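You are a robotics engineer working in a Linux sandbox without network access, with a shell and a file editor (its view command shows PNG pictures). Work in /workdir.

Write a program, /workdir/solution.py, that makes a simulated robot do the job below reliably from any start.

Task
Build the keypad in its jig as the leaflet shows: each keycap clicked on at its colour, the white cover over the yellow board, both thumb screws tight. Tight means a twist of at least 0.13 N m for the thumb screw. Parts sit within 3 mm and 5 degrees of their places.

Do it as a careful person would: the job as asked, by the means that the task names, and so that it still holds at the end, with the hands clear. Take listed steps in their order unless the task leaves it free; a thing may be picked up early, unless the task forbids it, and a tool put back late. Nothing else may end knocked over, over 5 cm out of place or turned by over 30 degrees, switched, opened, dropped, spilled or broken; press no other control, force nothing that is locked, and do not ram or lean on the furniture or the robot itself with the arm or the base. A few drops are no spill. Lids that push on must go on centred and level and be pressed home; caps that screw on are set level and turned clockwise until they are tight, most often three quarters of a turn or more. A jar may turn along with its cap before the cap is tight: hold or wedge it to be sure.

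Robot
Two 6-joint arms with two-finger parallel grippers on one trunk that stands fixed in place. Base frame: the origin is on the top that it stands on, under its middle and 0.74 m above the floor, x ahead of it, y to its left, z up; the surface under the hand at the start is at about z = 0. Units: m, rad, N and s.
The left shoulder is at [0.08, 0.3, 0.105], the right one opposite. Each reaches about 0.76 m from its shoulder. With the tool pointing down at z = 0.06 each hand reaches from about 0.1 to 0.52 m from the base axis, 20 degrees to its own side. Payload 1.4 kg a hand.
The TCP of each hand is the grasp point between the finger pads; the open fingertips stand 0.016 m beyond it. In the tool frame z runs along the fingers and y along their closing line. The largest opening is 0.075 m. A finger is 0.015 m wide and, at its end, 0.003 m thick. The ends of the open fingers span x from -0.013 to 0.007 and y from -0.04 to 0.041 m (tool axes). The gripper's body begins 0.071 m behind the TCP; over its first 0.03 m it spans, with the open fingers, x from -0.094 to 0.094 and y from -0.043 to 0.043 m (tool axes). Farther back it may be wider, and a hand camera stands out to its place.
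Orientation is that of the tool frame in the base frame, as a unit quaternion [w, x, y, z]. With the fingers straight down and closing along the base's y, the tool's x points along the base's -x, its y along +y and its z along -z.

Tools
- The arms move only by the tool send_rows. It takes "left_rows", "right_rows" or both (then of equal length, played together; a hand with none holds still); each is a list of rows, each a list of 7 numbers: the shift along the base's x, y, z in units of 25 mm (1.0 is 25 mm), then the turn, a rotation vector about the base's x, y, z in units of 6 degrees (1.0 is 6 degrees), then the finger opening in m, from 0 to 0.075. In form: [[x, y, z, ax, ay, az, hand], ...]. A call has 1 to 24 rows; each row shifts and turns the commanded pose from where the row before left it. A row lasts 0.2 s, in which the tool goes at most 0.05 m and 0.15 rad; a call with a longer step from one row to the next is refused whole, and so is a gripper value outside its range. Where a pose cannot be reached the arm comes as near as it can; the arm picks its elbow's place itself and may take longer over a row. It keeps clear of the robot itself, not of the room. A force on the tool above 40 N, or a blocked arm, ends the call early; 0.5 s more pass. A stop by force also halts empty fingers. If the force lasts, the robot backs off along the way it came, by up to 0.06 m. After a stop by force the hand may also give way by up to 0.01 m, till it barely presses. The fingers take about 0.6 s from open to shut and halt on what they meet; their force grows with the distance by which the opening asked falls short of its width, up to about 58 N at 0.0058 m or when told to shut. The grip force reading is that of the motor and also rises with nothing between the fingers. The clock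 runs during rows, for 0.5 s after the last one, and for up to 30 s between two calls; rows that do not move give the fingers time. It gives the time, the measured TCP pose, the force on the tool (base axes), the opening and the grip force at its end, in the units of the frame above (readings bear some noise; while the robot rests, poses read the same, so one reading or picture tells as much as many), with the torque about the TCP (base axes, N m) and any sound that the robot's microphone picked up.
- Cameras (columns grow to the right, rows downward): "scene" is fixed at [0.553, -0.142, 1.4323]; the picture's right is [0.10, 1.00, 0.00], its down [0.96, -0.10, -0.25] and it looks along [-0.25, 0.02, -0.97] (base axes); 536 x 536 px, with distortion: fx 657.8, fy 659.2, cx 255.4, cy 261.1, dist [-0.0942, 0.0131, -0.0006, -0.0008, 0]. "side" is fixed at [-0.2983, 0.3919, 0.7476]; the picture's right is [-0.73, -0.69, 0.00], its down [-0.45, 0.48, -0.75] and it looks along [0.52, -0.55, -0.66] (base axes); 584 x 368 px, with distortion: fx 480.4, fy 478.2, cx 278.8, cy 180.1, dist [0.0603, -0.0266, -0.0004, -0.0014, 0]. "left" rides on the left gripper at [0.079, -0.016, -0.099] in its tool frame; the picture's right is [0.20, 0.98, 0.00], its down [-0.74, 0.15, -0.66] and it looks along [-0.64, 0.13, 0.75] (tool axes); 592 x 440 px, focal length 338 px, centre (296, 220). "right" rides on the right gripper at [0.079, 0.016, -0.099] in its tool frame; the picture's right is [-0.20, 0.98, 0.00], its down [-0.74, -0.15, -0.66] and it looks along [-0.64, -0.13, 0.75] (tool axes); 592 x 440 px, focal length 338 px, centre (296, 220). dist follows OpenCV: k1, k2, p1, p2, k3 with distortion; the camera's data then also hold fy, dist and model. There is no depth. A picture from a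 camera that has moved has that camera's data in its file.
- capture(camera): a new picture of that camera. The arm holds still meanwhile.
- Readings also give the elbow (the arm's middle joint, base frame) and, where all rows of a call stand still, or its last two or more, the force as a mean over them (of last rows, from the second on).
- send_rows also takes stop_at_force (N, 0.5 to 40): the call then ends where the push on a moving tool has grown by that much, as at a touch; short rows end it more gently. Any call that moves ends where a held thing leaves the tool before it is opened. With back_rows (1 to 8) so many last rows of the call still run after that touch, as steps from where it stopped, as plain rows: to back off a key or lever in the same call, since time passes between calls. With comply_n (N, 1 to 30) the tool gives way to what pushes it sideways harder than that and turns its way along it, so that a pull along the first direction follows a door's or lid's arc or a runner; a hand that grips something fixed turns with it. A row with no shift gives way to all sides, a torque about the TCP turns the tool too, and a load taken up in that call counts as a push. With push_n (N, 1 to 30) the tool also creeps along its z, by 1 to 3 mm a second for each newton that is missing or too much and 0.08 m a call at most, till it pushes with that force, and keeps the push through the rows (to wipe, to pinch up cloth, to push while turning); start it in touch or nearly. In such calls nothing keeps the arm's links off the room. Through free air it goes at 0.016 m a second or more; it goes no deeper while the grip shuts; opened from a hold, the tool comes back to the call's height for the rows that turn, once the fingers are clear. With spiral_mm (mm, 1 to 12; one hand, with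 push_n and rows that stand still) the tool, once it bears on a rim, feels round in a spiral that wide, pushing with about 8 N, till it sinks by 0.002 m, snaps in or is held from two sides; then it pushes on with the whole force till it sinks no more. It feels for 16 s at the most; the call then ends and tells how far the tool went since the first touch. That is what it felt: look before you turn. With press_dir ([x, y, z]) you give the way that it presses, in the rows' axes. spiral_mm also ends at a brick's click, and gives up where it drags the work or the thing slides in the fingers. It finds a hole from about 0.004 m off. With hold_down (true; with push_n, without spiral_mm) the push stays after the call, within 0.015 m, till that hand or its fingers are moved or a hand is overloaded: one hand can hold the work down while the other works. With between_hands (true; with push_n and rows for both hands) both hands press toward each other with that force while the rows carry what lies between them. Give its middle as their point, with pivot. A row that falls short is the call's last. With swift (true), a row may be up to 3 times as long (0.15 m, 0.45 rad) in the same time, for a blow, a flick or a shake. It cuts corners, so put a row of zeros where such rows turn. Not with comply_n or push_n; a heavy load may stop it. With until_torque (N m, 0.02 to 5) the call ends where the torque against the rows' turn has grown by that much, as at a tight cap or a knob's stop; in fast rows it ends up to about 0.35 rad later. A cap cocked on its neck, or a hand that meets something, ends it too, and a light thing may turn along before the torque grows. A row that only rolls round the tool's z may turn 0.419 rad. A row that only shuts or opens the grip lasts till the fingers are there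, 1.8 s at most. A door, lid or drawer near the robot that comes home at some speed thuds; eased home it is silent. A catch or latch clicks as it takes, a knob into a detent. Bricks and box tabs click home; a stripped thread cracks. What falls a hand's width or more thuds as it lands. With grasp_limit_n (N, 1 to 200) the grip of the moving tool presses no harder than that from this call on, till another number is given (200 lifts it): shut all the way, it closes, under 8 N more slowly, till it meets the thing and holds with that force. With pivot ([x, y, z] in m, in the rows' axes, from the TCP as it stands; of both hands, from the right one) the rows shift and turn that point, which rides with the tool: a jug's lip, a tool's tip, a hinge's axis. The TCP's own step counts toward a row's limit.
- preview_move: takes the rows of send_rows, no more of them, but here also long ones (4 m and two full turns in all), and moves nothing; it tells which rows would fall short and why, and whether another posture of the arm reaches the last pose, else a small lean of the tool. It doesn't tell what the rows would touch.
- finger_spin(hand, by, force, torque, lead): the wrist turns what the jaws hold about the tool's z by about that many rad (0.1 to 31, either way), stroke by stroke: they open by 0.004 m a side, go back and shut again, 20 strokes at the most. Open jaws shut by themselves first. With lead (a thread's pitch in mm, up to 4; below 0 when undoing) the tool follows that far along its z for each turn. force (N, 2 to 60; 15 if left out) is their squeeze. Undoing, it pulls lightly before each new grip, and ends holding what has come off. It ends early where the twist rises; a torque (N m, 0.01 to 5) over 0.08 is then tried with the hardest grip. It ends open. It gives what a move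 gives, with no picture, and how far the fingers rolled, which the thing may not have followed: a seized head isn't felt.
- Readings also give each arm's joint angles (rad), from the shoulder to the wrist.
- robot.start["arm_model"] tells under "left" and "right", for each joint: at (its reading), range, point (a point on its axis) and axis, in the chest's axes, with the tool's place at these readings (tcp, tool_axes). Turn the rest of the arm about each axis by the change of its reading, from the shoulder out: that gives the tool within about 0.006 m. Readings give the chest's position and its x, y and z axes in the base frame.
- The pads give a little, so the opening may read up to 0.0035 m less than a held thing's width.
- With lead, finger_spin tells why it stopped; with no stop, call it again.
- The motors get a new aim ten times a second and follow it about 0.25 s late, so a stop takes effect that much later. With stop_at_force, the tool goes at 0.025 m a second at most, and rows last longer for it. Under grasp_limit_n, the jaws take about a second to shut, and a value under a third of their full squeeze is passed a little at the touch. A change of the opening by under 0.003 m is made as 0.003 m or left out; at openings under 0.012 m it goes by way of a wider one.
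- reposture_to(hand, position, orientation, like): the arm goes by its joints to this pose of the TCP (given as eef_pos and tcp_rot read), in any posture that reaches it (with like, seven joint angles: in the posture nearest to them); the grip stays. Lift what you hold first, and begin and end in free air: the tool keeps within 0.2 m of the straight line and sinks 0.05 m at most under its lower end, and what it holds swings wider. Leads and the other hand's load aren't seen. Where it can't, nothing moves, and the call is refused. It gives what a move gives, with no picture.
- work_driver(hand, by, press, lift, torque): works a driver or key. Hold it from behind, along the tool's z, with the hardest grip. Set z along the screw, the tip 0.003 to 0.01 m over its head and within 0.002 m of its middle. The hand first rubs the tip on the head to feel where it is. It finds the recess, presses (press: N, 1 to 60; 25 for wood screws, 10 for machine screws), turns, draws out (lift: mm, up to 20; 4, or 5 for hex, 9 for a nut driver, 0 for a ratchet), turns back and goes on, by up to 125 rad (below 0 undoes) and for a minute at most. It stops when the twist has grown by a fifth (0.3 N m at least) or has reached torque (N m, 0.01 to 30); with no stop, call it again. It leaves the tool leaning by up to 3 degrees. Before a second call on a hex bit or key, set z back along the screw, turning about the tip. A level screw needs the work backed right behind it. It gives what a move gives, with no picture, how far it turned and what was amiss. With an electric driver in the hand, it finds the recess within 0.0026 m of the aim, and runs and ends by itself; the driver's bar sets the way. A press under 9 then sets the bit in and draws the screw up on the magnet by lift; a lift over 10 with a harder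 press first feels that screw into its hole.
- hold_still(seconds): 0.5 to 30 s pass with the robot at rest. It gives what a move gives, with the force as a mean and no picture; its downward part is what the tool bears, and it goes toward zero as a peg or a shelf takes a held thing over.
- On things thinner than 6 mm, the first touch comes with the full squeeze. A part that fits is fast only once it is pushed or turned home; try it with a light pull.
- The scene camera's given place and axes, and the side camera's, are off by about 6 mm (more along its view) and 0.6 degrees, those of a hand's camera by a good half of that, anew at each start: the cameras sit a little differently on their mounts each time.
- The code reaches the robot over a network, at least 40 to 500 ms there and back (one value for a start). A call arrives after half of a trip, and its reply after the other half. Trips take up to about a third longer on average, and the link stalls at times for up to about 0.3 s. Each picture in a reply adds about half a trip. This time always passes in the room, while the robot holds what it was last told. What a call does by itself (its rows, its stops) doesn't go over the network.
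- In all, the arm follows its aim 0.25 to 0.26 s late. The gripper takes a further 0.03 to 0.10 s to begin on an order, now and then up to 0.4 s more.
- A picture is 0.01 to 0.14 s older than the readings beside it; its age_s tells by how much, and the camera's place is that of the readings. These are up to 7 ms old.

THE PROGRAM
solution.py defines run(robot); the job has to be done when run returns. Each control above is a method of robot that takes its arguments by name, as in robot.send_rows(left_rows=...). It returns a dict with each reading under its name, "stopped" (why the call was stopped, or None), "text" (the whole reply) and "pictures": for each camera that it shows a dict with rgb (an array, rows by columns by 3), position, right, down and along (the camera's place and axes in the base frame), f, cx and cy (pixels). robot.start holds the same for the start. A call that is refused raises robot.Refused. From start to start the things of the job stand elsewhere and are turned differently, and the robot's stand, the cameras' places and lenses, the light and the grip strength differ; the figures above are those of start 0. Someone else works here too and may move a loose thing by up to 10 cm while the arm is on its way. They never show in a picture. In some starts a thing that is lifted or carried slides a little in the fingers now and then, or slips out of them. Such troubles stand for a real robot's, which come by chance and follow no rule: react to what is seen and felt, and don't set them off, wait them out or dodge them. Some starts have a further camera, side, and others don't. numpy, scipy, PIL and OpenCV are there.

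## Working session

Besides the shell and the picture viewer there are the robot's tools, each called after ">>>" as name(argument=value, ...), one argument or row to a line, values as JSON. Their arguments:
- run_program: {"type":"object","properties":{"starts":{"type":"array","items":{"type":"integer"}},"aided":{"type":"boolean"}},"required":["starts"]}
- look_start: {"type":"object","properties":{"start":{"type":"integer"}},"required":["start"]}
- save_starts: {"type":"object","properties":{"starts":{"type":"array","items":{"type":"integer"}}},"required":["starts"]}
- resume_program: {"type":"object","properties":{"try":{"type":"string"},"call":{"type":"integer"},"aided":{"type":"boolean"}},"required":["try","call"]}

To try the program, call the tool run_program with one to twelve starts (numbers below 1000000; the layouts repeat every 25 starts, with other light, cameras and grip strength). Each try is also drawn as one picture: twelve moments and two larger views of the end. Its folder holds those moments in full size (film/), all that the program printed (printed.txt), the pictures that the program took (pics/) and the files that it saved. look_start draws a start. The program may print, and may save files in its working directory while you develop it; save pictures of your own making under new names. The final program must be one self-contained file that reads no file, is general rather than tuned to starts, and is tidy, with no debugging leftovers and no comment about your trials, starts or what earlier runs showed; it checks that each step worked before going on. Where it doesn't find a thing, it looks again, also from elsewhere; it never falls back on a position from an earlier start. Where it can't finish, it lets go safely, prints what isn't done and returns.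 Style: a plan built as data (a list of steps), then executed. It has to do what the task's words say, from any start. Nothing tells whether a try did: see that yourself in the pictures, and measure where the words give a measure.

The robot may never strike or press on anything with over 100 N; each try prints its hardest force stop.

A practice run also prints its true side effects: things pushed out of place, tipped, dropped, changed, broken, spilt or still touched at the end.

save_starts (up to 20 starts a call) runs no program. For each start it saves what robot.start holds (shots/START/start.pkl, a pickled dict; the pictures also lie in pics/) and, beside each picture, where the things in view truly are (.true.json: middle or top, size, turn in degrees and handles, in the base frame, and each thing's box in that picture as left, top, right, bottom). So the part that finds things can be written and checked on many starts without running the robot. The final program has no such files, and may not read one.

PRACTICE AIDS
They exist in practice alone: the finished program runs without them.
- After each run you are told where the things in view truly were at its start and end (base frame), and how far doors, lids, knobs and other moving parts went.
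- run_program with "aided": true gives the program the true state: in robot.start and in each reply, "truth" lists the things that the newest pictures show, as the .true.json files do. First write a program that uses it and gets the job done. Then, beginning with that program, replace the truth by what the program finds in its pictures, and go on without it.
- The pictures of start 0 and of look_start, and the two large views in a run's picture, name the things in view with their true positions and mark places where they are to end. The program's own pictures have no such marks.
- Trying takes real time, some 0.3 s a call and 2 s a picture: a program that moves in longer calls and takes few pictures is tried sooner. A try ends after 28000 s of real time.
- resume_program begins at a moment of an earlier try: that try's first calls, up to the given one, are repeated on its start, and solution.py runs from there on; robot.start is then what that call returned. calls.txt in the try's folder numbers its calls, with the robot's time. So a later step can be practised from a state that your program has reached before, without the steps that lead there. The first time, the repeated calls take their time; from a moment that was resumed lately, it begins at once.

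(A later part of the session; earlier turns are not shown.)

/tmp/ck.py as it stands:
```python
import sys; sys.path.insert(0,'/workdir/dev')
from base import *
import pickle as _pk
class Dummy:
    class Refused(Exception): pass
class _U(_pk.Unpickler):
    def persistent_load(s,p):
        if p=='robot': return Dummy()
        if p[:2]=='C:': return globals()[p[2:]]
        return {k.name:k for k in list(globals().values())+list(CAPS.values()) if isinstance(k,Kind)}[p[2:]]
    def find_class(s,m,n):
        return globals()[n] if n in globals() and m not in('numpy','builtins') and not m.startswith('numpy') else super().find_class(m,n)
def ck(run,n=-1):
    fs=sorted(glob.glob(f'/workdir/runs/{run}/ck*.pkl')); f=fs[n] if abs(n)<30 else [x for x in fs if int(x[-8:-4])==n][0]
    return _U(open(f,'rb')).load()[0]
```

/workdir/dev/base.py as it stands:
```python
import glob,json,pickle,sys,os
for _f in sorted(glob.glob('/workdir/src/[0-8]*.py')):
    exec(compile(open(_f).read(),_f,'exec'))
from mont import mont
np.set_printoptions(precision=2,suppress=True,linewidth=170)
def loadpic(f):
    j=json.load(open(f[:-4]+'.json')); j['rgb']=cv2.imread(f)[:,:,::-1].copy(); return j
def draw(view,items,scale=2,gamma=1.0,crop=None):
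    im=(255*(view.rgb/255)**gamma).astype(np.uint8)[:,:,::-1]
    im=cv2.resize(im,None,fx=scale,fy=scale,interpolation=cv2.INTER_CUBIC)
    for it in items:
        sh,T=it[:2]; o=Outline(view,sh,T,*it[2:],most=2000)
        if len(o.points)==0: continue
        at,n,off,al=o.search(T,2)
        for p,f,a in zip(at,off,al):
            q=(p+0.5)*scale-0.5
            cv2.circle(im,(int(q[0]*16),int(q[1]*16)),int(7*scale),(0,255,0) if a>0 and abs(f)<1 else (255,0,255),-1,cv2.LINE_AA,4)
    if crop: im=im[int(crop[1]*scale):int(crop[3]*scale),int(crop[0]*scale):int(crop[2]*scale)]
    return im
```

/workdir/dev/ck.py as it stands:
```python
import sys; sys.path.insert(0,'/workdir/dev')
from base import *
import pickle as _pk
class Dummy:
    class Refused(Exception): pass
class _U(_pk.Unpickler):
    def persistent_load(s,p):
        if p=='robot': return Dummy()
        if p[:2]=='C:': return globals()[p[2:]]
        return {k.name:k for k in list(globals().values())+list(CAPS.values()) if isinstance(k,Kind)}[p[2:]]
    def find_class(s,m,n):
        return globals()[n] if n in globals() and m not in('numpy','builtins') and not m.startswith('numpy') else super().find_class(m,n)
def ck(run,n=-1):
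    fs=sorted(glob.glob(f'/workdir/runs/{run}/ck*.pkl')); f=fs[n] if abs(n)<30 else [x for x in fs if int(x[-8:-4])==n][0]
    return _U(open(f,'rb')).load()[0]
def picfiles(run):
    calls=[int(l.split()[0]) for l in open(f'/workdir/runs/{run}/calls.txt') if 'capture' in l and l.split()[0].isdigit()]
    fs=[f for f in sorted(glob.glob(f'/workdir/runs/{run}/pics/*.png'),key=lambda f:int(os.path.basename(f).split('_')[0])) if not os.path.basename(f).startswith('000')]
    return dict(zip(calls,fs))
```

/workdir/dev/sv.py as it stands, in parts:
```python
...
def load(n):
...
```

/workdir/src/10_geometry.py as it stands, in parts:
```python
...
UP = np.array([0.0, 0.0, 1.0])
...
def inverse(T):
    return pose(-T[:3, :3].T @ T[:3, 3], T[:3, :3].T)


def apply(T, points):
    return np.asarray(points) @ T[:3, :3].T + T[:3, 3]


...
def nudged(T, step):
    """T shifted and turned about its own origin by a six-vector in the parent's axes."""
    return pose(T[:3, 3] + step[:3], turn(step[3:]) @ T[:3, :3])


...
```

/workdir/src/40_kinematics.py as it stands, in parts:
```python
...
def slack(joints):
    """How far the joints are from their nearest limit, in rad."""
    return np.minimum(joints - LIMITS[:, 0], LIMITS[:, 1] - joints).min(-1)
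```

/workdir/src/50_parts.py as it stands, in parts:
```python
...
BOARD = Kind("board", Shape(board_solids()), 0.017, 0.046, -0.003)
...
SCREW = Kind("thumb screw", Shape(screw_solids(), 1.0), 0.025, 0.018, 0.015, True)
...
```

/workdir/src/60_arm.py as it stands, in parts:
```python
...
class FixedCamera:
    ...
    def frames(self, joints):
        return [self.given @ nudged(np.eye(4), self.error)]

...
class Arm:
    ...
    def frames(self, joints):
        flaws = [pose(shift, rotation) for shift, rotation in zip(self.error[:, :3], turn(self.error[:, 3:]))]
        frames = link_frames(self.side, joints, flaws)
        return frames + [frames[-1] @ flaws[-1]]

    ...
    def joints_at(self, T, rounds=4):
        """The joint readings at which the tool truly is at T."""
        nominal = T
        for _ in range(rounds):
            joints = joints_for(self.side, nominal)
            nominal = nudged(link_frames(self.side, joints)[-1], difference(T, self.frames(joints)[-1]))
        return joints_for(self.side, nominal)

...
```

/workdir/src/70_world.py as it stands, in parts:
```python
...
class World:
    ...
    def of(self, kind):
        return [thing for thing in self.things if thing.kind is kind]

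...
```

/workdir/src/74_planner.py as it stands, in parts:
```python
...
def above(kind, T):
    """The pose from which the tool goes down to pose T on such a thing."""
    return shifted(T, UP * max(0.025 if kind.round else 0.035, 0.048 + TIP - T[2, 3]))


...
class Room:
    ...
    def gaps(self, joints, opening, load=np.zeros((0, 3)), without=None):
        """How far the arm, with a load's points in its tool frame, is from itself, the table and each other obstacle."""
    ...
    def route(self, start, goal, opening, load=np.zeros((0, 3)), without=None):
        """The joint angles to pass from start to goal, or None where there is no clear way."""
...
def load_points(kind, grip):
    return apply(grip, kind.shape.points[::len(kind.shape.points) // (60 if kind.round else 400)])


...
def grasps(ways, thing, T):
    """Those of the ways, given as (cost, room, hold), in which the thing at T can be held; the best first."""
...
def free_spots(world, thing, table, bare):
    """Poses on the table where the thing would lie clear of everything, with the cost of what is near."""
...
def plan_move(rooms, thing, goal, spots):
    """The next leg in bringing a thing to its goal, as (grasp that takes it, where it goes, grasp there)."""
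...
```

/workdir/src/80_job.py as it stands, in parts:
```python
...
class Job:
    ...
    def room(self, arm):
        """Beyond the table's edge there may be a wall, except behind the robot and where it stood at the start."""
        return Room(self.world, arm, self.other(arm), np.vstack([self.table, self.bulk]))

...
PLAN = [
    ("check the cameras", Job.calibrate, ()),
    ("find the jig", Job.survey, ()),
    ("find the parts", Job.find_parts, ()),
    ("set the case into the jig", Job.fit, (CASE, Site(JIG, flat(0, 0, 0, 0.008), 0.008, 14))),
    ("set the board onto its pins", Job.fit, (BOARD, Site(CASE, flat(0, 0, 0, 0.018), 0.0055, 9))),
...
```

```bash
cd /workdir; sed -n 1,160p runs/028_start117/log.txt | cut -c1-175 | grep -v -E "contact|call send|SEATED|grip |CK"; cat runs/028_start117/printed.txt | head -20
```

```text
   0 STEP check the cameras
   0 STEP find the jig
  23 STEP find the parts
  23    gland 0.038
  23    gland 0.144
      jig [277.4 121.9 0.0 yaw -89.6 tilt 0.0] 
      leaflet [516.0 48.0 0.0 yaw -96.0 tilt 0.0] 
      screw block [340.6 -178.5 -0.0 yaw 89.0 tilt 0.0] 
      case [87.5 153.0 -0.0 yaw -16.4 tilt 0.0] 
      board [199.2 407.6 13.0 yaw -56.2 tilt 0.0] 
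      cover [414.6 439.7 0.0 yaw 140.0 tilt 0.0] 
      red keycap [121.2 -161.6 -0.0 yaw -0.0 tilt 0.0] 
      blue keycap [170.4 -202.5 0.0 yaw -0.0 tilt 0.0] 
      thumb screw [187.9 -33.0 -0.0 yaw -0.0 tilt 0.0] 
      orange keycap [23.3 -158.5 0.0 yaw 0.0 tilt 0.0] 
      black keycap [168.1 -121.9 -0.0 yaw -0.0 tilt 0.0] 
      black keycap [129.9 -117.6 -0.0 yaw -0.0 tilt 0.0] 
      blue keycap [304.8 -266.8 -0.0 yaw 0.0 tilt 0.0] 
      orange keycap [203.4 -143.6 -0.0 yaw 0.0 tilt 0.0] 
      green keycap [285.5 -78.9 0.0 yaw 0.0 tilt 0.0] 
      thumb screw [338.1 -202.1 4.0 yaw 89.0 tilt 0.0] 
      red keycap [118.9 -22.6 -0.0 yaw -0.0 tilt 0.0] 
      green keycap [75.6 -4.1 0.0 yaw -0.0 tilt 0.0] 
      board rest [199.2 407.6 0.0 yaw -56.2 tilt 0.0]
  23 STEP set the case into the jig
  23  pick case [87.5 153.0 -0.0 yaw -16.4 tilt 0.0] left cost 0.3 lean -0
  26    look jig 0.64 case 0.70 [87.0 152.9 -0.0 yaw -16.4 tilt 0.0] TRUE [95.8 151.9 0.5 yaw -17.0 tilt 0.0] 0
  27    lowered [-0.4 -0.5  0.9][-0.1  0.1  0.2] [0.1 0.8 1. ]
  30    look case* 0.82 jig 0.68 [88.9 148.4 44.1 yaw -16.4 tilt 2.1] TRUE [98.8 146.9 44.5 yaw -17.0 tilt 0.0] 2
  30  put case [277.3 121.9 8.0 yaw -89.6 tilt 0.0] 0.008 cost 1.3 tool x [-0.01, 1.0, 0.02]
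  33    look case* 0.60 jig 1.00 off [ 2.  -1.3 34.9][-2.1 -0.2  0.7]
  35    look case* 0.49 case* 0.60 case* 0.60 jig 0.97 off [-0.1 -0.3 11.8][-0.2 -0.1  0.2]
  38    look case* 0.58 jig 0.91 off [1.8 0.6 5.7][-2.2 -0.5  0.5]
  38    MISSED case 0.008
  40    look case* 0.58 jig 0.98 off [ 1.  -0.7 10.8][-0.7  0.1  0.2]
  43    look case* 0.55 jig 0.99 off [0.1 1.5 0.8][ 0.  -0.6  0.3]
  46    look jig 0.94 case 0.65 off [-0.6  1.2  1.2][-0.1 -0.1  0.2]
  46 STEP set the board onto its pins
  46  pick board [199.8 407.7 13.0 yaw -56.2 tilt 0.0] left cost 0.6 lean 0
  49    look cover 0.95 board 0.90 [200.0 408.2 13.0 yaw -56.3 tilt 0.0] TRUE [209.0 406.0 13.0 yaw -57.0 tilt 0.0] 0
  50    lowered [-1.4  0.1 -0.2][-0.1  0.3 -0.2] [-1.3  0.5  0.5]
  53    look board* 0.90 cover 0.95 [197.9 407.6 51.3 yaw -56.2 tilt 0.5] TRUE [207.0 405.0 51.0 yaw -57.0 tilt 0.0] 0
  53  put board [277.1 123.3 26.0 yaw -89.4 tilt 0.0] 0.0055 cost 2.1 tool x [-0.01, 1.0, 0.01]
  56    look board* 0.88 jig 1.00 case 0.93 off [-0.   1.2 31.6][-0.1  0.1 -0. ] TRUE [ 0.   2.5 30.5] tilt 0,0
  58    look board* 0.91 jig 0.96 case 0.59 off [0.4 0.7 7. ][0.1 0.1 0.1] TRUE [0.  1.5 5.5] tilt 1,0
  61    look board* 0.91 jig 0.99 case 0.79 off [-0.8 -1.2  0.6][-0.3 -0.1 -0.1] TRUE [ 0.  -0.5 -0.5] tilt 0,0
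  64    look jig 0.81 case 0.84 board 0.90 off [-0.6 -1.1  0.5][-0.1  0.  -0.1] TRUE [ 0.  -0.5 -0.5] tilt 0,0
  64 STEP click on a red keycap
  64  pick red keycap [119.2 -22.4 -0.0 yaw -0.0 tilt 0.0] left cost 0.0 lean -0
  67    look jig 0.74 case 0.82 thumb 1.00 black 1.00 black 1.00 red k 1.00 green 0.99 [119.1 -21.8 -0.0 yaw -0.0 tilt 0.0] TRUE [126.0 -23.0 0.0 yaw 74.0 tilt 0.0] 0
  68    lowered [0.8 0.7 0.5][ 0.  -0.2  0.1] [-0.2 -0.1  1. ]
  71    look red k* 1.00 jig 0.80 case 0.74 thumb 0.98 black 1.00 green 1.00 [120.1 -21.6 41.3 yaw -0.2 tilt 0.1] TRUE [127.0 -23.0 41.0 yaw 74.0 tilt 0.0] 0
  71  put red keycap [263.5 196.1 31.7 yaw -89.6 tilt 0.0] 0.0048 cost 0.3 tool x [-0.97, 0.25, 0.0]
  74    look red k* 0.88 jig 0.89 case 0.86 board 0.81 off [-0.3  3.2 25.7][ 0.4 -0.6 -0. ] TRUE [-0.5  3.  26.4] tilt 0,0
  76    look red k* 0.76 jig 0.88 case 0.60 board 0.82 off [0.7 1.3 7. ][ 0.4 -0.3 -0. ] TRUE [0.5 1.  8.4] tilt 0,0
  80 STEP click on a red keycap
  80  pick red keycap [121.5 -161.0 -0.0 yaw -0.0 tilt 0.0] left cost 1.4 lean 10
  83    look red k 1.00 blue  1.00 black 1.00 black 0.94 orang 1.00 [121.3 -160.9 -0.0 yaw -0.0 tilt 0.0] TRUE [127.0 -161.0 0.0 yaw -81.0 tilt 0.0] 0
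  84    lowered [-0.8 -0.1  0.2][0.4 0.1 0.1] [-0.9  0.5  0.3]
  87    look red k* 1.00 blue  1.00 black 1.00 orang 1.00 [119.7 -161.9 40.5 yaw -0.1 tilt 0.0] TRUE [126.0 -162.0 40.0 yaw -81.0 tilt 0.0] 0
  87  put red keycap [288.6 196.1 31.8 yaw -89.6 tilt 0.0] 0.0048 cost 0.3 tool x [-0.95, 0.24, 0.18]
  90    look red k* 0.78 jig 0.81 case 0.83 board 0.90 off [ 1.  -2.4 26.3][-0.2 -0.2 -0. ] TRUE [ 0.5 -3.  28.4] tilt 1,0
  92    look red k* 0.82 jig 0.88 case 0.88 board 0.91 off [-0.  -1.1  9. ][ 0.  -0.2  0. ] TRUE [-0.5 -1.  11.4] tilt 1,0
  96 STEP click on a green keycap
  96  pick green keycap [285.7 -78.1 0.0 yaw 0.0 tilt 0.0] left cost 0.1 lean 0
  99    look jig 0.52 screw 0.85 thumb 0.98 thumb 0.86 green 1.00 [284.9 -77.7 0.0 yaw 0.0 tilt 0.0] TRUE [291.0 -80.0 0.0 yaw 49.0 tilt 0.0] 0
 100    lowered [-1.3 -1.1  3.5][-0.4 -0.  -0.1] [0.2 0.1 0.7]
 104    look green* 1.00 jig 0.48 screw 0.82 thumb 0.96 orang 1.00 [285.1 -78.7 44.5 yaw -0.0 tilt 0.3] TRUE [291.0 -81.0 45.0 yaw 49.0 tilt 0.0] 0
 104  put green keycap [263.7 163.9 31.8 yaw -89.5 tilt 0.0] 0.0048 cost 0.4 tool x [-0.71, 0.7, 0.0]
 107    look green* 0.74 jig 0.82 case 0.75 board 0.79 off [ 0.6 -1.8 23.5][ 0.1 -0.2 -0. ] TRUE [ 0.5 -1.  25.4] tilt 0,0
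 109    look green* 0.72 jig 0.82 case 0.76 board 0.77 off [0.7 0.8 8.3][0.2 0.1 0. ] TRUE [-0.5  2.  10.4] tilt 0,0
 113 STEP click on a green keycap
 113  pick green keycap [76.0 -3.1 -0.0 yaw -0.0 tilt 0.0] right cost 2.8 lean 28
 118    look green 1.00 [76.0 -4.4 -0.0 yaw -0.0 tilt 0.0] TRUE [83.0 -4.0 0.0 yaw -177.0 tilt 0.0] 0
 120    look green 1.00 [76.9 -4.8 -0.0 yaw -0.0 tilt 0.0] TRUE [83.0 -4.0 0.0 yaw -177.0 tilt 0.0] 0
 122    lowered [-3.  -0.9  1.6][-0.7  0.2  0. ] [-0.6 -1.   4. ]
 126    look green* 1.00 black 1.00 [74.6 -8.6 36.3 yaw 0.2 tilt 0.4] TRUE [82.0 -10.0 36.0 yaw -175.0 tilt 0.0] 1
 126  put green keycap [288.7 164.0 31.8 yaw -89.5 tilt 0.0] 0.0048 cost 1.0 tool x [0.88, -0.01, 0.48]
 132    look green* 0.87 jig 0.85 case 0.68 board 0.92 off [-2.3  1.5 19.6][-0.   0.8  0. ] TRUE [-2.5  1.  22.4] tilt 1,0
 134    look green* 0.00 green* 1.00 jig 0.83 case 0.64 board 0.91 off [-1.9 -1.9  6.3][ 0.2  2.3 -0. ] TRUE [-1.5 -3.   9.4] tilt 1,0
 136    look green* 0.00 green* 0.00 jig 0.89 case 0.59 board 0.91 off [ 0.9 -2.7  4.6][-0.2  0.1  0. ] TRUE [ 1.5 -3.   8.4] tilt 3,0
 138    look green* 0.82 jig 0.83 case 0.64 board 0.91 off [-0.9 -0.1  6.3][ 0.2 -0.1  0. ] TRUE [-0.5 -1.  10.4] tilt 3,0
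 139    lowered [ 3.2 -1.6  9.8][ 0.1 -2.3 -0.1] [-4.5 -1.4 10.1]
 142 STEP click on a blue keycap
 142  pick blue keycap [170.8 -201.5 0.0 yaw -0.0 tilt 0.0] right cost 0.4 lean 10
 146    look blue  1.00 black 1.00 black 0.97 orang 0.00 [170.7 -202.0 0.0 yaw -0.0 tilt 0.0] TRUE [176.0 -202.0 0.0 yaw -127.0 tilt 0.0] 0
 147    lowered [ 0.  -1.2  0.2][-0.1  0.2 -0.2] [0.1 0.  0.5]
 150    look blue * 1.00 black 0.95 black 1.00 orang 0.00 [171.0 -203.9 41.8 yaw 0.0 tilt 0.2] TRUE [176.0 -204.0 41.0 yaw -127.0 tilt 0.0] 1
 150  put blue keycap [263.9 132.2 31.9 yaw -89.5 tilt 0.0] 0.0048 cost 0.4 tool x [-0.7, 0.69, 0.18]
 153    look blue * 0.87 jig 0.94 case 0.43 board 0.90 off [ 1.7  0.9 22.3][-0.2 -0.7  0. ] TRUE [ 0.5  1.  24.4] tilt 1,0
 155    look blue * 0.71 jig 0.93 case 0.52 board 0.89 off [ 2.1 -0.1  4.2][-0.6 -0.4 -0. ] TRUE [0.5 1.  6.4] tilt 2,0
 157    look blue * 0.79 jig 0.95 case 0.65 board 0.90 off [0.8 0.4 4.9][-0.3 -0.2 -0. ] TRUE [-0.5  1.   7.4] tilt 2,0
 158    lowered [-1.8  0.  10.8][ 1.4  1.4 -0.2] [ 3.  -1.  12.5]
 161 STEP click on a blue keycap
 161    route 5
 161  pick blue keycap [304.8 -265.5 -0.0 yaw 0.0 tilt 0.0] right cost 0.3 lean 10
 161    route 5
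 168    look screw 0.90 thumb 0.95 blue  0.96 [303.8 -266.1 -0.0 yaw 0.0 tilt 0.0] TRUE [308.0 -266.0 0.0 yaw 149.0 tilt 0.0] 0
 169    lowered [-0.4 -1.3 -2. ][0.  0.4 0. ] [1.  0.7 0. ]
 173    look blue * 1.00 screw 0.87 thumb 0.96 [304.5 -265.5 40.1 yaw 0.2 tilt 0.4] TRUE [308.0 -266.0 41.0 yaw 149.0 tilt 0.0] 0
 173    route 5
 173  put blue keycap [289.6 132.4 31.9 yaw -89.6 tilt 0.0] 0.0048 cost 1.0 tool x [0.98, 0.0, 0.18]
 173    route 5
 180    look blue * 0.82 jig 0.80 case 0.79 board 0.84 off [-0.5  0.1 24.4][ 0.2 -0.  -0. ] TRUE [ 0.5 -1.  28.4] tilt 1,0
 182    look blue * 0.55 jig 0.73 case 0.69 board 0.83 off [-0.1 -0.4  6.7][ 0.   0.1 -0. ] TRUE [ 0.5 -1.  10.4] tilt 1,0
 186 STEP click on a orange keycap
 186  pick orange keycap [203.4 -142.7 0.0 yaw 0.0 tilt 0.0] right cost 0.0 lean -0
 189    look screw 1.00 thumb 0.00 black 1.00 black 1.00 orang 0.00 [203.5 -142.7 0.0 yaw 0.0 tilt 0.0] TRUE [282.0 -138.0 0.0 yaw 37.0 tilt 0.0] 0
 189    forget orange keycap
 189 TROUBLE the orange keycap is not where it was
      jig [277.4 122.6 -0.2 yaw -89.5 tilt 0.0] 
      leaflet [516.0 48.0 0.0 yaw -96.0 tilt 0.0] 
      screw block [340.3 -177.4 0.0 yaw 88.8 tilt 0.0] 
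Trouble: the orange keycap is not where it was
Trouble: the thumb screw is not where it was
Trouble: the thumb screw is not where it was
Trouble: the thumb screw is not where it was
Trouble: the thumb screw is not where it was
Trouble: the thumb screw is not where it was
Trouble: the thumb screw is not where it was
Trouble: the thumb screw is not where it was
FAILED put in the first thumb screw
calls 595 cpu 64 MB 172
```

View /workdir/runs/028_start117/film.png

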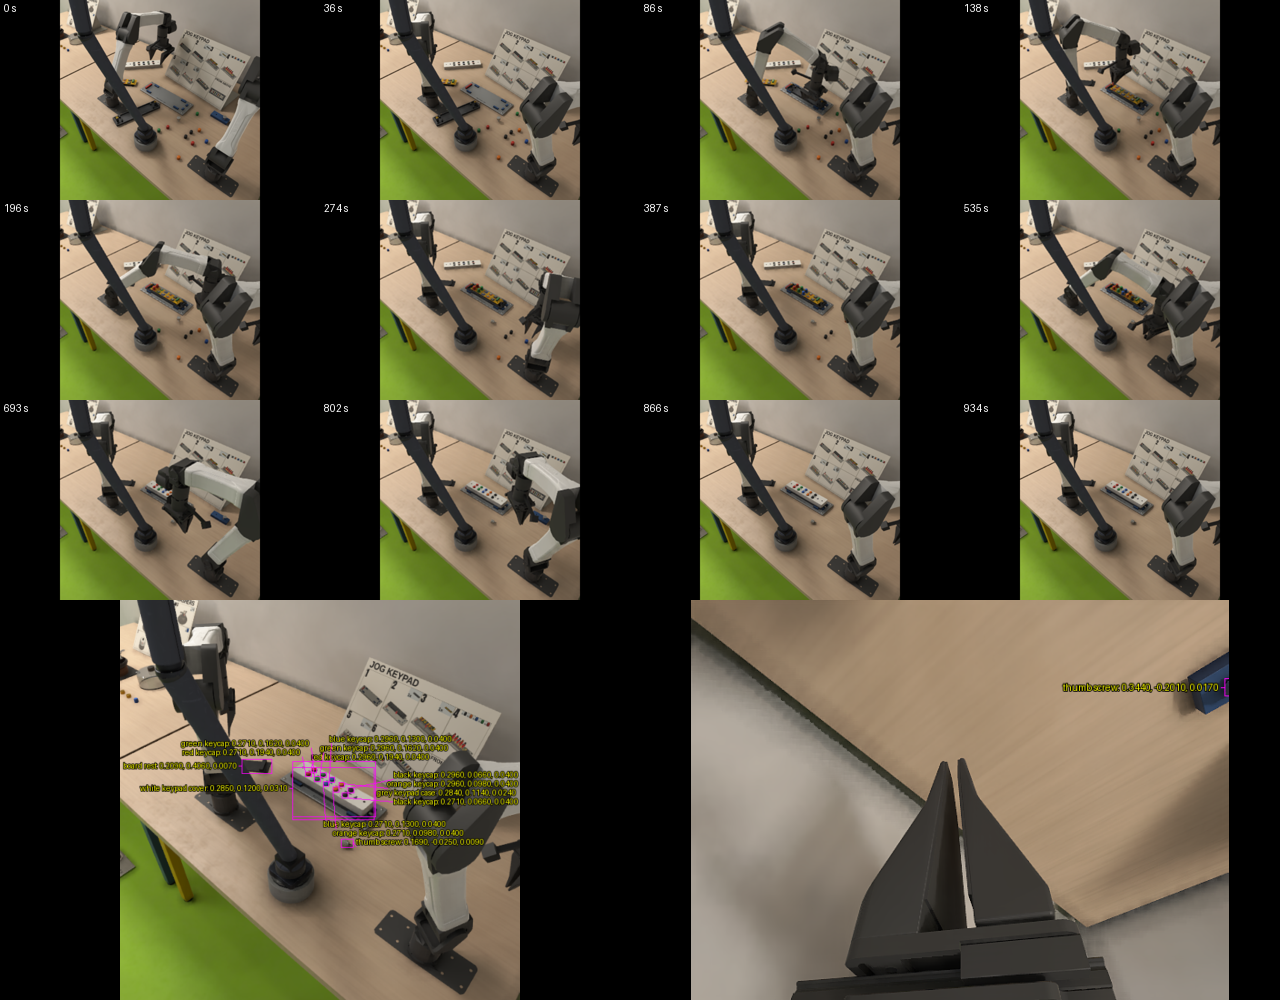

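```bash
cd /workdir/dev; cat dm.py; python3 dm.py 028_start117 3 0.36 99 104 118 120 126 132 146 150 189 2>&1 | tail -3; sed -n 113,128p ../runs/028_start117/calls.txt | cut -c1-200
```

```text
# dm.py RUN cols scale [crop x0,y0,x1,y1] nums -> /tmp/v.png from dbg/
import sys,glob,cv2; from mont import mont
d=sorted(glob.glob(f'/workdir/runs/{sys.argv[1]}*'))[0]; a=sys.argv[4:]; c=None
if ',' in a[0]: c=[2*int(x) for x in a.pop(0).split(',')]
ims=[]
for n in a:
    i=cv2.imread(f'{d}/dbg/{int(n):03d}.jpg')
    if i is None: i=cv2.resize(cv2.imread(glob.glob(f'{d}/pics/{int(n):03d}_*.png')[0]),None,fx=2,fy=2,interpolation=cv2.INTER_CUBIC)
    if c: i=i[c[1]:c[3],c[0]:c[2]].copy()
    cv2.putText(i,n,(5,i.shape[0]-8),0,0.9,(0,255,255),2); ims.append(i)
mont(ims,'/tmp/v.png',int(sys.argv[2]),float(sys.argv[3])/2)
113 211.3 s send_rows
114 213.2 s preview_move
115 217.0 s send_rows
116 217.6 s preview_move
117 221.5 s send_rows
118 221.9 s capture
119 223.8 s send_rows
120 224.1 s capture
121 225.9 s send_rows
122 228.8 s send_rows
123 230.4 s send_rows
124 232.0 s send_rows
125 234.3 s send_rows
126 234.9 s capture
127 235.8 s preview_move
128 237.5 s send_rows
```

View /tmp/v.png

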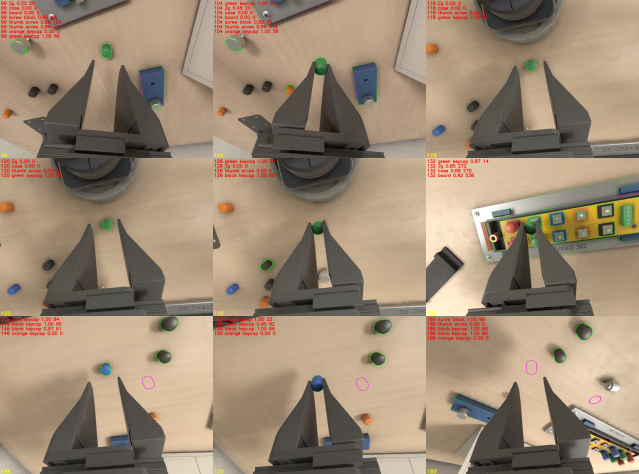

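```bash
cd /workdir/dev; python3 dm.py 028_start117 3 1.6 200,260,420,440 118 120 126; cat > /tmp/a.py <<'E'
exec(open('/workdir/dev/ck.py').read())
import pickle
job=ck('028_start117',113)
rec=pickle.load(open('/workdir/runs/028_start117/rec.pkl','rb'))
arm=job.arms[1]
s=[t for t in job.world.of(SCREW)]
print([t.T[:3,3] for t in s])
for r in rec:
    if 117<=r['call']<=126:
        T=arm.frames(r['q'])[-1]
        print(r['call'],T[:3,3]*1e3,'screw top in tool',apply(inverse(T),s[0].T[:3,3]+UP*0.026)*1e3, r['F'])
E
python3 /tmp/a.py
```

```text
[array([ 0.19, -0.03, -0.  ]), array([ 0.34, -0.2 ,  0.  ])]
117 [78.84 -1.53 64.84] screw top in tool [-114.53  -30.89  -16.3 ] [-0.6 -1.5 -0.1]
119 [78.14 -5.03 64.41] screw top in tool [-114.99  -27.21  -17.12] [0.8 2.  0. ]
121 [78.66 -6.79 63.86] screw top in tool [-114.26  -25.36  -17.52] [ 0.9  1.5 -1.1]
122 [79.92 -8.11 25.12] screw top in tool [-94.94 -24.23 -51.27] [-0.6 -1.   4. ]
123 [79.52 -8.11 25.21] screw top in tool [-95.3  -24.49 -51.33] [0.3 1.3 5.7]
124 [ 77.53 -12.    26.59] screw top in tool [-97.41 -20.18 -51.8 ] [-0.6 -1.3  6. ]
125 [ 76.6  -11.6   63.85] screw top in tool [-116.11  -19.57  -19.41] [-0.3  1.5 -0.8]
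```

View /tmp/v.png

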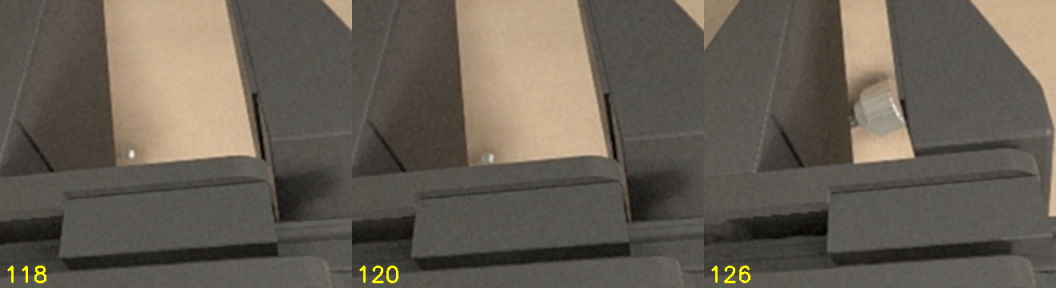

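```bash
cd /workdir; grep -v -E "contact|SEATED|CK" runs/028_start113/log.txt | sed -n 1,60p | cut -c1-190; sed -n 120,178p runs/028_start121/log.txt | cut -c1-170 | grep -v -E "contact|call send|SEATED|grip |CK"
```

```text
   0 STEP check the cameras
   0 STEP find the jig
  23 STEP find the parts
  23    gland 0.135
  23    gland 0.011
      jig [325.1 167.6 -0.1 yaw -89.7 tilt 0.0] 
      leaflet [582.0 114.0 0.0 yaw -84.0 tilt 0.0] 
      case [207.2 218.7 0.0 yaw -78.1 tilt 0.0] 
      screw block [406.8 -86.8 -0.0 yaw 105.7 tilt 0.0] 
      cover [457.0 426.7 0.0 yaw -11.9 tilt 0.0] 
      board [171.7 495.4 13.0 yaw -67.3 tilt 0.0] 
      blue keycap [241.7 -214.9 -0.0 yaw -0.0 tilt 0.0] 
      orange keycap [230.3 -268.2 -0.0 yaw 0.0 tilt 0.0] 
      red keycap [104.8 -86.5 0.0 yaw -0.0 tilt 0.0] 
      black keycap [429.8 -212.9 -0.0 yaw 0.0 tilt 0.0] 
      red keycap [347.8 -33.7 0.0 yaw 0.0 tilt 0.0] 
      black keycap [281.8 -89.6 0.0 yaw 0.0 tilt 0.0] 
      green keycap [242.1 -18.0 0.0 yaw 0.0 tilt 0.0] 
      green keycap [180.2 -43.9 0.0 yaw 0.0 tilt 0.0] 
      blue keycap [326.9 -148.4 -0.0 yaw 0.0 tilt 0.0] 
      thumb screw [411.7 -110.4 4.0 yaw 105.6 tilt 0.0] 
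      thumb screw [400.3 -67.0 4.0 yaw 105.6 tilt 0.0] 
      orange keycap [202.3 -7.3 0.0 yaw -0.0 tilt 0.0] 
      board rest [171.7 495.4 0.0 yaw -67.3 tilt 0.0]
  23 STEP set the case into the jig
  23  pick case [207.2 218.7 0.0 yaw -78.1 tilt 0.0] left cost 0.0 lean -0
  26    look jig 0.92 case 0.86 [207.1 218.2 0.1 yaw -78.1 tilt 0.0] TRUE [217.6 221.4 0.5 yaw -78.0 tilt 0.0] 0
  27    lowered [-0.2 -0.1 -0. ][ 0.3  0.1 -0.1] [-0.5  0.   1.3]
  30    look case* 0.87 jig 0.92 [206.5 218.4 44.6 yaw -78.1 tilt 0.2] TRUE [216.6 222.4 44.5 yaw -78.0 tilt 0.0] 0
  30    grip [ 0.7  0.1 -0.3][-0.1 -0.3 -0.1] 0.0552
  30  put case [325.1 167.5 8.0 yaw -89.8 tilt 0.0] 0.008 cost 1.4 tool x [-0.0, 1.0, 0.0]
  33    look case* 0.85 jig 0.95 off [ 1.4 -0.7 36.1][-0.5 -0.4  0. ]
  35    look case* 0.70 jig 0.99 off [-0.1  0.8 11.2][0.1 0.2 0.2]
  36    call send_rows {'stopped': "stopped in row 14 (left hand): the force on the tool changed by as much as was asked; the commanded pose now lies on the row's line, as far along as the t
  38    look case* 0.61 jig 1.00 off [0.  0.6 0.8][-0.3 -0.1 -0. ]
  41    look jig 0.98 case 0.57 off [0.4 1.2 1. ][-0.1 -0.  -0. ]
  41 STEP set the board onto its pins
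  41  pick board [171.6 494.8 13.0 yaw -67.3 tilt 0.0] left cost 0.6 lean -0
  47    look board 0.83 [173.0 495.4 13.0 yaw -67.5 tilt 0.0] TRUE [182.0 496.0 13.0 yaw -67.0 tilt 0.0] 0
  48    lowered [-0.5  0.4 -1.7][-0.   0.1 -0.2] [-0.3  0.1  1.1]
  51    look board* 0.86 [172.7 497.2 52.5 yaw -67.3 tilt 0.4] TRUE [183.0 497.0 52.0 yaw -67.0 tilt 0.0] 0
  51    grip [ 0.4  1.5 -1.8][ 0.3 -0.2 -0.3] 0.0449
  51 TROUBLE there is no way to bring the board to its place
  52 TROUBLE there is no way to bring the board to its place
  53 TROUBLE there is no way to bring the board to its place
  54 TROUBLE there is no way to bring the board to its place
  55 TROUBLE there is no way to bring the board to its place
  56 TROUBLE there is no way to bring the board to its place
  57 TROUBLE there is no way to bring the board to its place
  58 GIVE UP
 153    look blue * 0.75 jig 0.76 case 0.77 board 0.74 off [0.8 0.3 7.1][ 0.  -0.1 -0. ] TRUE [0.5 1.  8.4] tilt 0,0
 157 STEP click on a blue keycap
 157  pick blue keycap [241.2 -195.6 -0.0 yaw 0.0 tilt 0.0] right cost 0.0 lean -0
 162    look blue  1.00 [241.9 -195.9 -0.0 yaw 0.0 tilt 0.0] TRUE [236.0 -198.0 0.0 yaw 162.0 tilt 0.0] 0
 164    look blue  1.00 [241.9 -195.8 -0.0 yaw 0.0 tilt 0.0] TRUE [236.0 -198.0 0.0 yaw 162.0 tilt 0.0] 0
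 165    lowered [ 0.  -1.4 -0.7][-0.3  0.1 -0.4] [-0.4  0.2  0. ]
 168    look blue * 1.00 orang 1.00 [242.2 -197.9 42.0 yaw 0.0 tilt 0.1] TRUE [236.0 -200.0 41.0 yaw 161.0 tilt 0.0] 0
 168  put blue keycap [70.0 -90.0 0.0 yaw 0.0 tilt 0.0] 0.0 cost 0.1 tool x [-0.97, -0.25, 0.01]
 171    look blue * 1.00 off [-2.  -1.4 41.6][-0.5  0.3  0. ]
 176  pick blue keycap [67.8 -92.0 0.0 yaw -15.1 tilt 0.0] left cost 0.3 lean -10
 181    look blue  0.00 [67.8 -92.0 0.0 yaw -15.1 tilt 0.0] TRUE [-15.0 -62.0 0.0 yaw 145.0 tilt 0.0] 0
 181    forget blue keycap
 181 TROUBLE the blue keycap is not where it was
      jig [338.0 175.0 -0.1 yaw -89.5 tilt 0.1] 
      leaflet [510.0 216.0 0.0 yaw -92.0 tilt 0.0] 
      screw block [453.2 -116.1 0.0 yaw -77.5 tilt 0.0] 
      cover [448.4 587.7 0.1 yaw -143.9 tilt 0.0] 
      orange keycap [170.8 -289.1 -0.0 yaw 0.0 tilt 0.0] 
      black keycap [351.7 -193.3 0.1 yaw -0.0 tilt 0.0] 
      black keycap [280.0 -62.0 0.0 yaw -0.0 tilt 0.0] 
      thumb screw [448.0 -94.7 3.9 yaw -77.4 tilt 0.0] 
      thumb screw [457.6 -137.8 3.9 yaw -77.4 tilt 0.0] 
      orange keycap [302.3 -116.7 0.0 yaw -0.0 tilt 0.0] 
      board rest [233.4 488.2 0.0 yaw -94.4 tilt 0.0]
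      jig [338.0 175.0 -0.1 yaw -89.5 tilt 0.1] 
      leaflet [510.0 216.0 0.0 yaw -92.0 tilt 0.0] 
      screw block [453.2 -116.1 0.0 yaw -77.5 tilt 0.0] 
      cover [448.4 587.7 0.1 yaw -143.9 tilt 0.0] 
      orange keycap [170.8 -289.1 -0.0 yaw 0.0 tilt 0.0] 
      black keycap [351.7 -193.3 0.1 yaw -0.0 tilt 0.0] 
      black keycap [280.0 -62.0 0.0 yaw -0.0 tilt 0.0] 
      thumb screw [448.0 -94.7 3.9 yaw -77.4 tilt 0.0] 
      thumb screw [457.6 -137.8 3.9 yaw -77.4 tilt 0.0] 
      orange keycap [302.3 -116.7 0.0 yaw -0.0 tilt 0.0] 
      board rest [233.4 488.2 0.0 yaw -94.4 tilt 0.0]
      jig [338.0 175.0 -0.1 yaw -89.5 tilt 0.1] 
      leaflet [510.0 216.0 0.0 yaw -92.0 tilt 0.0] 
      screw block [453.2 -116.1 0.0 yaw -77.5 tilt 0.0] 
      cover [448.4 587.7 0.1 yaw -143.9 tilt 0.0] 
      orange keycap [170.8 -289.1 -0.0 yaw 0.0 tilt 0.0] 
      black keycap [351.7 -193.3 0.1 yaw -0.0 tilt 0.0] 
      black keycap [280.0 -62.0 0.0 yaw -0.0 tilt 0.0] 
      thumb screw [448.0 -94.7 3.9 yaw -77.4 tilt 0.0] 
      thumb screw [457.6 -137.8 3.9 yaw -77.4 tilt 0.0] 
      orange keycap [302.3 -116.7 0.0 yaw -0.0 tilt 0.0] 
      board rest [233.4 488.2 0.0 yaw -94.4 tilt 0.0]
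 280 TROUBLE no blue keycap is to be seen
```

View /workdir/runs/028_start121/film.png

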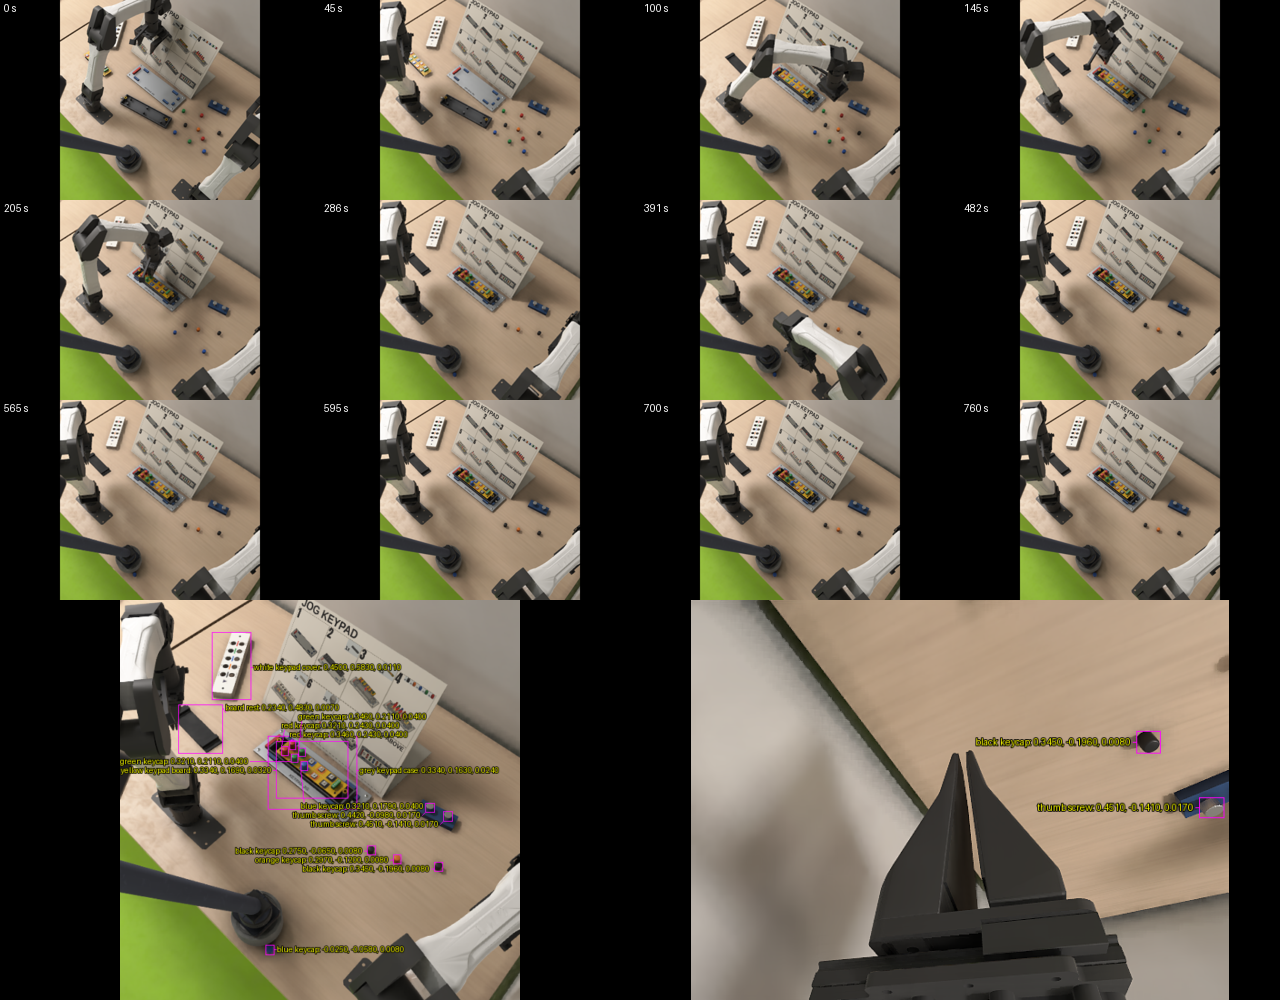

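```bash
cd /workdir; cat > /tmp/a.py <<'E'
exec(open('/workdir/dev/ck.py').read())
import pickle
job=ck('028_start113',41)
rec=pickle.load(open('/workdir/runs/028_start113/rec.pkl','rb'))
arm=job.arms[0]; w=job.world; board=w.of(BOARD)[0]
site=PLAN[4][2][1]; goal=job.place(site)
rooms=[job.room(a) for a in job.arms]
take,place,put=plan_move(rooms,board,goal,lambda:free_spots(w,board,job.table,job.bare))
print(take.cost,put.cost,place is goal,take.hold[:3,3],take.hold[:3,0])
np.set_printoptions(precision=3,suppress=True,linewidth=200)
for T in (put.T,above(BOARD,put.T)):
    j=arm.joints_at(T); print(j,arm.slack(j),rooms[0].gaps(j,0.055,without=board)*1e3)
print([t.kind.name for t,_ in rooms[0].things])
r=[r for r in rec if r['call']==50][0]; print(r['q'])
r=[r for r in rec if r['call']<=51][-1]; arm.joints=r['q']
g=inverse(take.hold); g=nudged(g,np.r_[0.0004,0.0015,-0.0018,np.radians([.3,-.2,-.3])])
board.holder=arm; arm.held=board; board.grip=g
rooms=[job.room(a) for a in job.arms]
print(grasps([(0,rooms[0],inverse(g))],board,goal))
T=goal@inverse(g)
print(rooms[0].route(arm.joints,arm.joints_at(above(BOARD,T)),0.046,load_points(BOARD,g),board))
for j in (arm.joints,arm.joints_at(above(BOARD,T))): print(j,rooms[0].gaps(j,0.046,load_points(BOARD,g),board)*1e3)
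E
python3 /tmp/a.py; grep -v -E "contact|SEATED|CK|keycap \[|screw \[" runs/028_start101/log.txt | sed -n 4,40p | cut -c1-330
```

```text
0.5766255367629685 2.3146286447256488 True [0.   0.   0.01] [ 1. -0.  0.]
[-0.316  0.042  2.11   0.893  0.015 -1.885] 0.16650688787304113 [ 154.474   68.296 1000.     286.825  189.651  304.076   14.784   96.434    2.8    197.744  168.081  369.829  422.637  280.448  367.948  188.938  244.606  173.308  209.428  303.4    257.906  212.934
  171.386  112.08 ]
[-0.315  0.004  2.005  1.037  0.014 -1.885] 0.16650666596063868 [ 154.721  129.965 1000.     275.253  189.962  304.442   40.184  108.41    31.8    206.492  222.845  370.022  423.084  296.259  368.197  193.117  245.62   178.437  215.264  304.256  266.645  221.681
  175.912  111.977]
['jig', 'leaflet', 'case', 'screw block', 'cover', 'board', 'blue keycap', 'orange keycap', 'red keycap', 'black keycap', 'red keycap', 'black keycap', 'green keycap', 'green keycap', 'blue keycap', 'thumb screw', 'thumb screw', 'orange keycap', 'board rest']
[ 1.236 -0.046  2.085  0.989  0.001 -0.724]
[Grasp(cost=np.float64(2.5461299020594717), room=<base.Room object at 0x7f8318c07110>, hold=array([[ 1.   , -0.005,  0.003, -0.   ],
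       [-0.005, -1.   , -0.005,  0.002],
       [ 0.004,  0.005, -1.   ,  0.011],
       [ 0.   ,  0.   ,  0.   ,  1.   ]]), T=array([[-0.003, -1.   , -0.005,  0.327],
       [-1.   ,  0.003, -0.003,  0.169],
       [ 0.004,  0.005, -1.   ,  0.037],
       [ 0.   ,  0.   ,  0.   ,  1.   ]]))]
[array([-0.309,  0.015,  2.002,  1.033,  0.019, -1.873])]
[ 1.236 -0.046  2.085  0.989  0.001 -0.724] [ 89.048  52.157  65.377 150.594 199.255 444.371 103.33  236.607 139.689 405.42   99.51  489.002 542.238 361.152 578.794 394.105 386.968 308.366 319.005 460.416 458.13  425.653 284.678  34.956]
[-0.309  0.015  2.002  1.033  0.019 -1.873] [156.306  60.965 175.746 278.03  189.79  306.036  38.256 105.416  22.6   125.608 157.68  280.884 334.12  245.551 279.027 109.686 162.162 100.197 162.153 217.426 185.74  140.797 120.678 111.775]
  23    gland 0.076
  23    gland 0.017
      jig [288.4 20.9 -0.0 yaw -90.2 tilt 0.0] 
      leaflet [564.0 24.0 0.0 yaw -86.0 tilt 0.0] 
      screw block [435.4 -265.1 -0.0 yaw -69.9 tilt 0.0] 
      cover [369.1 165.5 -0.0 yaw 89.0 tilt 0.0] 
      board [240.5 355.1 13.0 yaw -96.0 tilt 0.0] 
      case [106.3 143.7 0.1 yaw -153.9 tilt 0.0] 
      board rest [240.5 355.1 0.0 yaw -96.0 tilt 0.0]
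      jig [288.2 20.8 -0.0 yaw -90.2 tilt 0.0] 
      leaflet [564.0 24.0 0.0 yaw -86.0 tilt 0.0] 
      screw block [435.3 -265.2 -0.0 yaw -69.9 tilt 0.0] 
      cover [368.8 165.5 -0.0 yaw 89.0 tilt 0.0] 
      board [240.1 355.0 13.0 yaw -96.0 tilt 0.0] 
      case [105.9 143.6 0.1 yaw -153.9 tilt 0.0] 
      board rest [240.5 355.1 0.0 yaw -96.0 tilt 0.0] 
  64 STEP set the case into the jig
  64  pick case [105.9 143.6 0.1 yaw -153.9 tilt 0.0] left cost 0.1 lean 0
  68    look case 0.49 [105.9 143.6 0.1 yaw -153.9 tilt 0.0] TRUE [101.8 144.8 0.5 yaw -154.0 tilt 0.0] 0
  68    forget case
  68 TROUBLE the case is not where it was
 110    gland 0.016
 110    gland 0.125
      jig [288.0 20.7 -0.0 yaw -90.2 tilt 0.0] 
      leaflet [564.0 24.0 0.0 yaw -86.0 tilt 0.0] 
      screw block [435.2 -265.3 -0.0 yaw -69.9 tilt 0.0] 
      cover [368.6 165.3 -0.0 yaw 89.0 tilt 0.0] 
      board [240.0 354.9 13.0 yaw -96.0 tilt 0.0] 
      board rest [240.5 355.1 0.0 yaw -96.0 tilt 0.0] 
      case [104.4 147.3 0.0 yaw -153.7 tilt 0.0]
      jig [287.9 20.6 -0.0 yaw -90.1 tilt 0.0] 
      leaflet [564.0 24.0 0.0 yaw -86.0 tilt 0.0] 
      screw block [435.1 -265.4 -0.0 yaw -69.8 tilt 0.0] 
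      cover [368.5 165.3 -0.0 yaw 89.0 tilt 0.0] 
      board [239.8 354.8 13.0 yaw -95.9 tilt 0.0] 
      board rest [240.5 355.1 0.0 yaw -96.0 tilt 0.0] 
      case [104.2 147.2 0.0 yaw -153.7 tilt 0.0] 
```

```bash
cd /workdir; for f in runs/*/log.txt; do grep -B3 -H "slipped" $f | cut -c1-250 | grep -v "^--" | sed 's/runs\///; s/\/log.txt//' ; done | head -40; grep -n "short\|would meet" runs/028_start101/log.txt | head -3 | cut -c1-500;  grep -n "short\|would meet" runs/028_start104/log.txt | head -3 | cut -c1-500
```

```text
025_start13-  26    look jig 0.93 case 0.90 [204.5 224.9 0.0 yaw -77.4 tilt 0.0] TRUE [217.6 221.4 0.5 yaw -78.0 tilt 0.0] 0
025_start13-  27    lowered [-0.2  0.3 -0.1][ 0.1 -0.1  0.2] [ 0.6 -0.4  1. ]
025_start13-  29    call send_rows {'stopped': 'stopped in row 6 (left hand): the held thing left the tool; the commanded pose is now the measured one'}
025_start13:  29 TROUBLE the case slipped out of the fingers
025_start2- 274    look cover 0.97 [369.6 420.3 0.0 yaw -75.0 tilt 0.0] TRUE [359.0 415.0 -0.5 yaw -75.0 tilt 0.0] 0
025_start2- 275    lowered [-0.8  0.4 -1. ][-0.1  0.1  0.2] [-1.2  0.8 -0.9]
025_start2- 277    call send_rows {'stopped': 'stopped in row 7 (left hand): the held thing left the tool; the commanded pose is now the measured one'}
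025_start2: 277 TROUBLE the cover slipped out of the fingers
028_start105-  30    grip [ 1.1 -0.4 -0.5][ 0.   0.4 -0.2] 0.0554
028_start105-  30  put case [334.0 115.2 8.0 yaw -90.2 tilt 0.0] 0.008 cost 1.4 tool x [0.01, 1.0, -0.01]
028_start105-  32    call send_rows {'stopped': 'stopped in row 5 (left hand): the held thing left the tool; the commanded pose is now the measured one'}
028_start105:  32 TROUBLE the case slipped out of the fingers
028_start105- 131    look screw 0.79 thumb 1.00 green 1.00 blue  1.00 black 1.00 red k 1.00 black 1.00 [271.3 -230.0 -0.0 yaw 0.0 tilt 0.0] TRUE [274.0 -224.0 0.0 yaw -147.0 tilt 0.0] 0
028_start105- 132    lowered [ 0.8 -2.2 -0.7][-0.1 -0.2 -0.2] [0.6 0.3 0.4]
028_start105- 135    call send_rows {'stopped': 'stopped in row 6 (right hand): the held thing left the tool; the commanded pose is now the measured one'}
028_start105: 135 TROUBLE the red keycap slipped out of the fingers
96: 156    call send_rows {'left hand out of reach, approached as far as the arm can': "row 9 (row 9: the arm would meet the robot's body; short by 0.005 m and 0.0 rad)"}
163: 275    call send_rows {'left hand out of reach, approached as far as the arm can': "row 6 (row 6: the arm would meet the robot's body; short by 0.004 m and 0.0 rad)"}
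165: 276    call send_rows {'left hand out of reach, approached as far as the arm can': "row 1 (row 1: the arm would meet the robot's body; short by 0.013 m and 0.0 rad)"}
101: 111    preview left hand would fall short: row 20, 21, 22, 23, 24 (row 20: the arm would meet the robot's body; short by 0.006 m and 0.0 rad; another posture of the arm reaches the last pose)
104: 113    preview left hand would fall short: row 16, 17, 18, 19, 20, 21, 22, 23, 24 (row 16: the arm would meet the robot's body; short by 0.005 m and 0.0 rad; no clear posture reaches the last pose from here)
107: 114    preview left hand would fall short: row 15, 16, 17, 18, 19, 20, 21, 22, 23, 24 (row 15: the arm would meet the robot's body; short by 0.004 m and 0.0 rad; another posture of the arm reaches the last pose)
```

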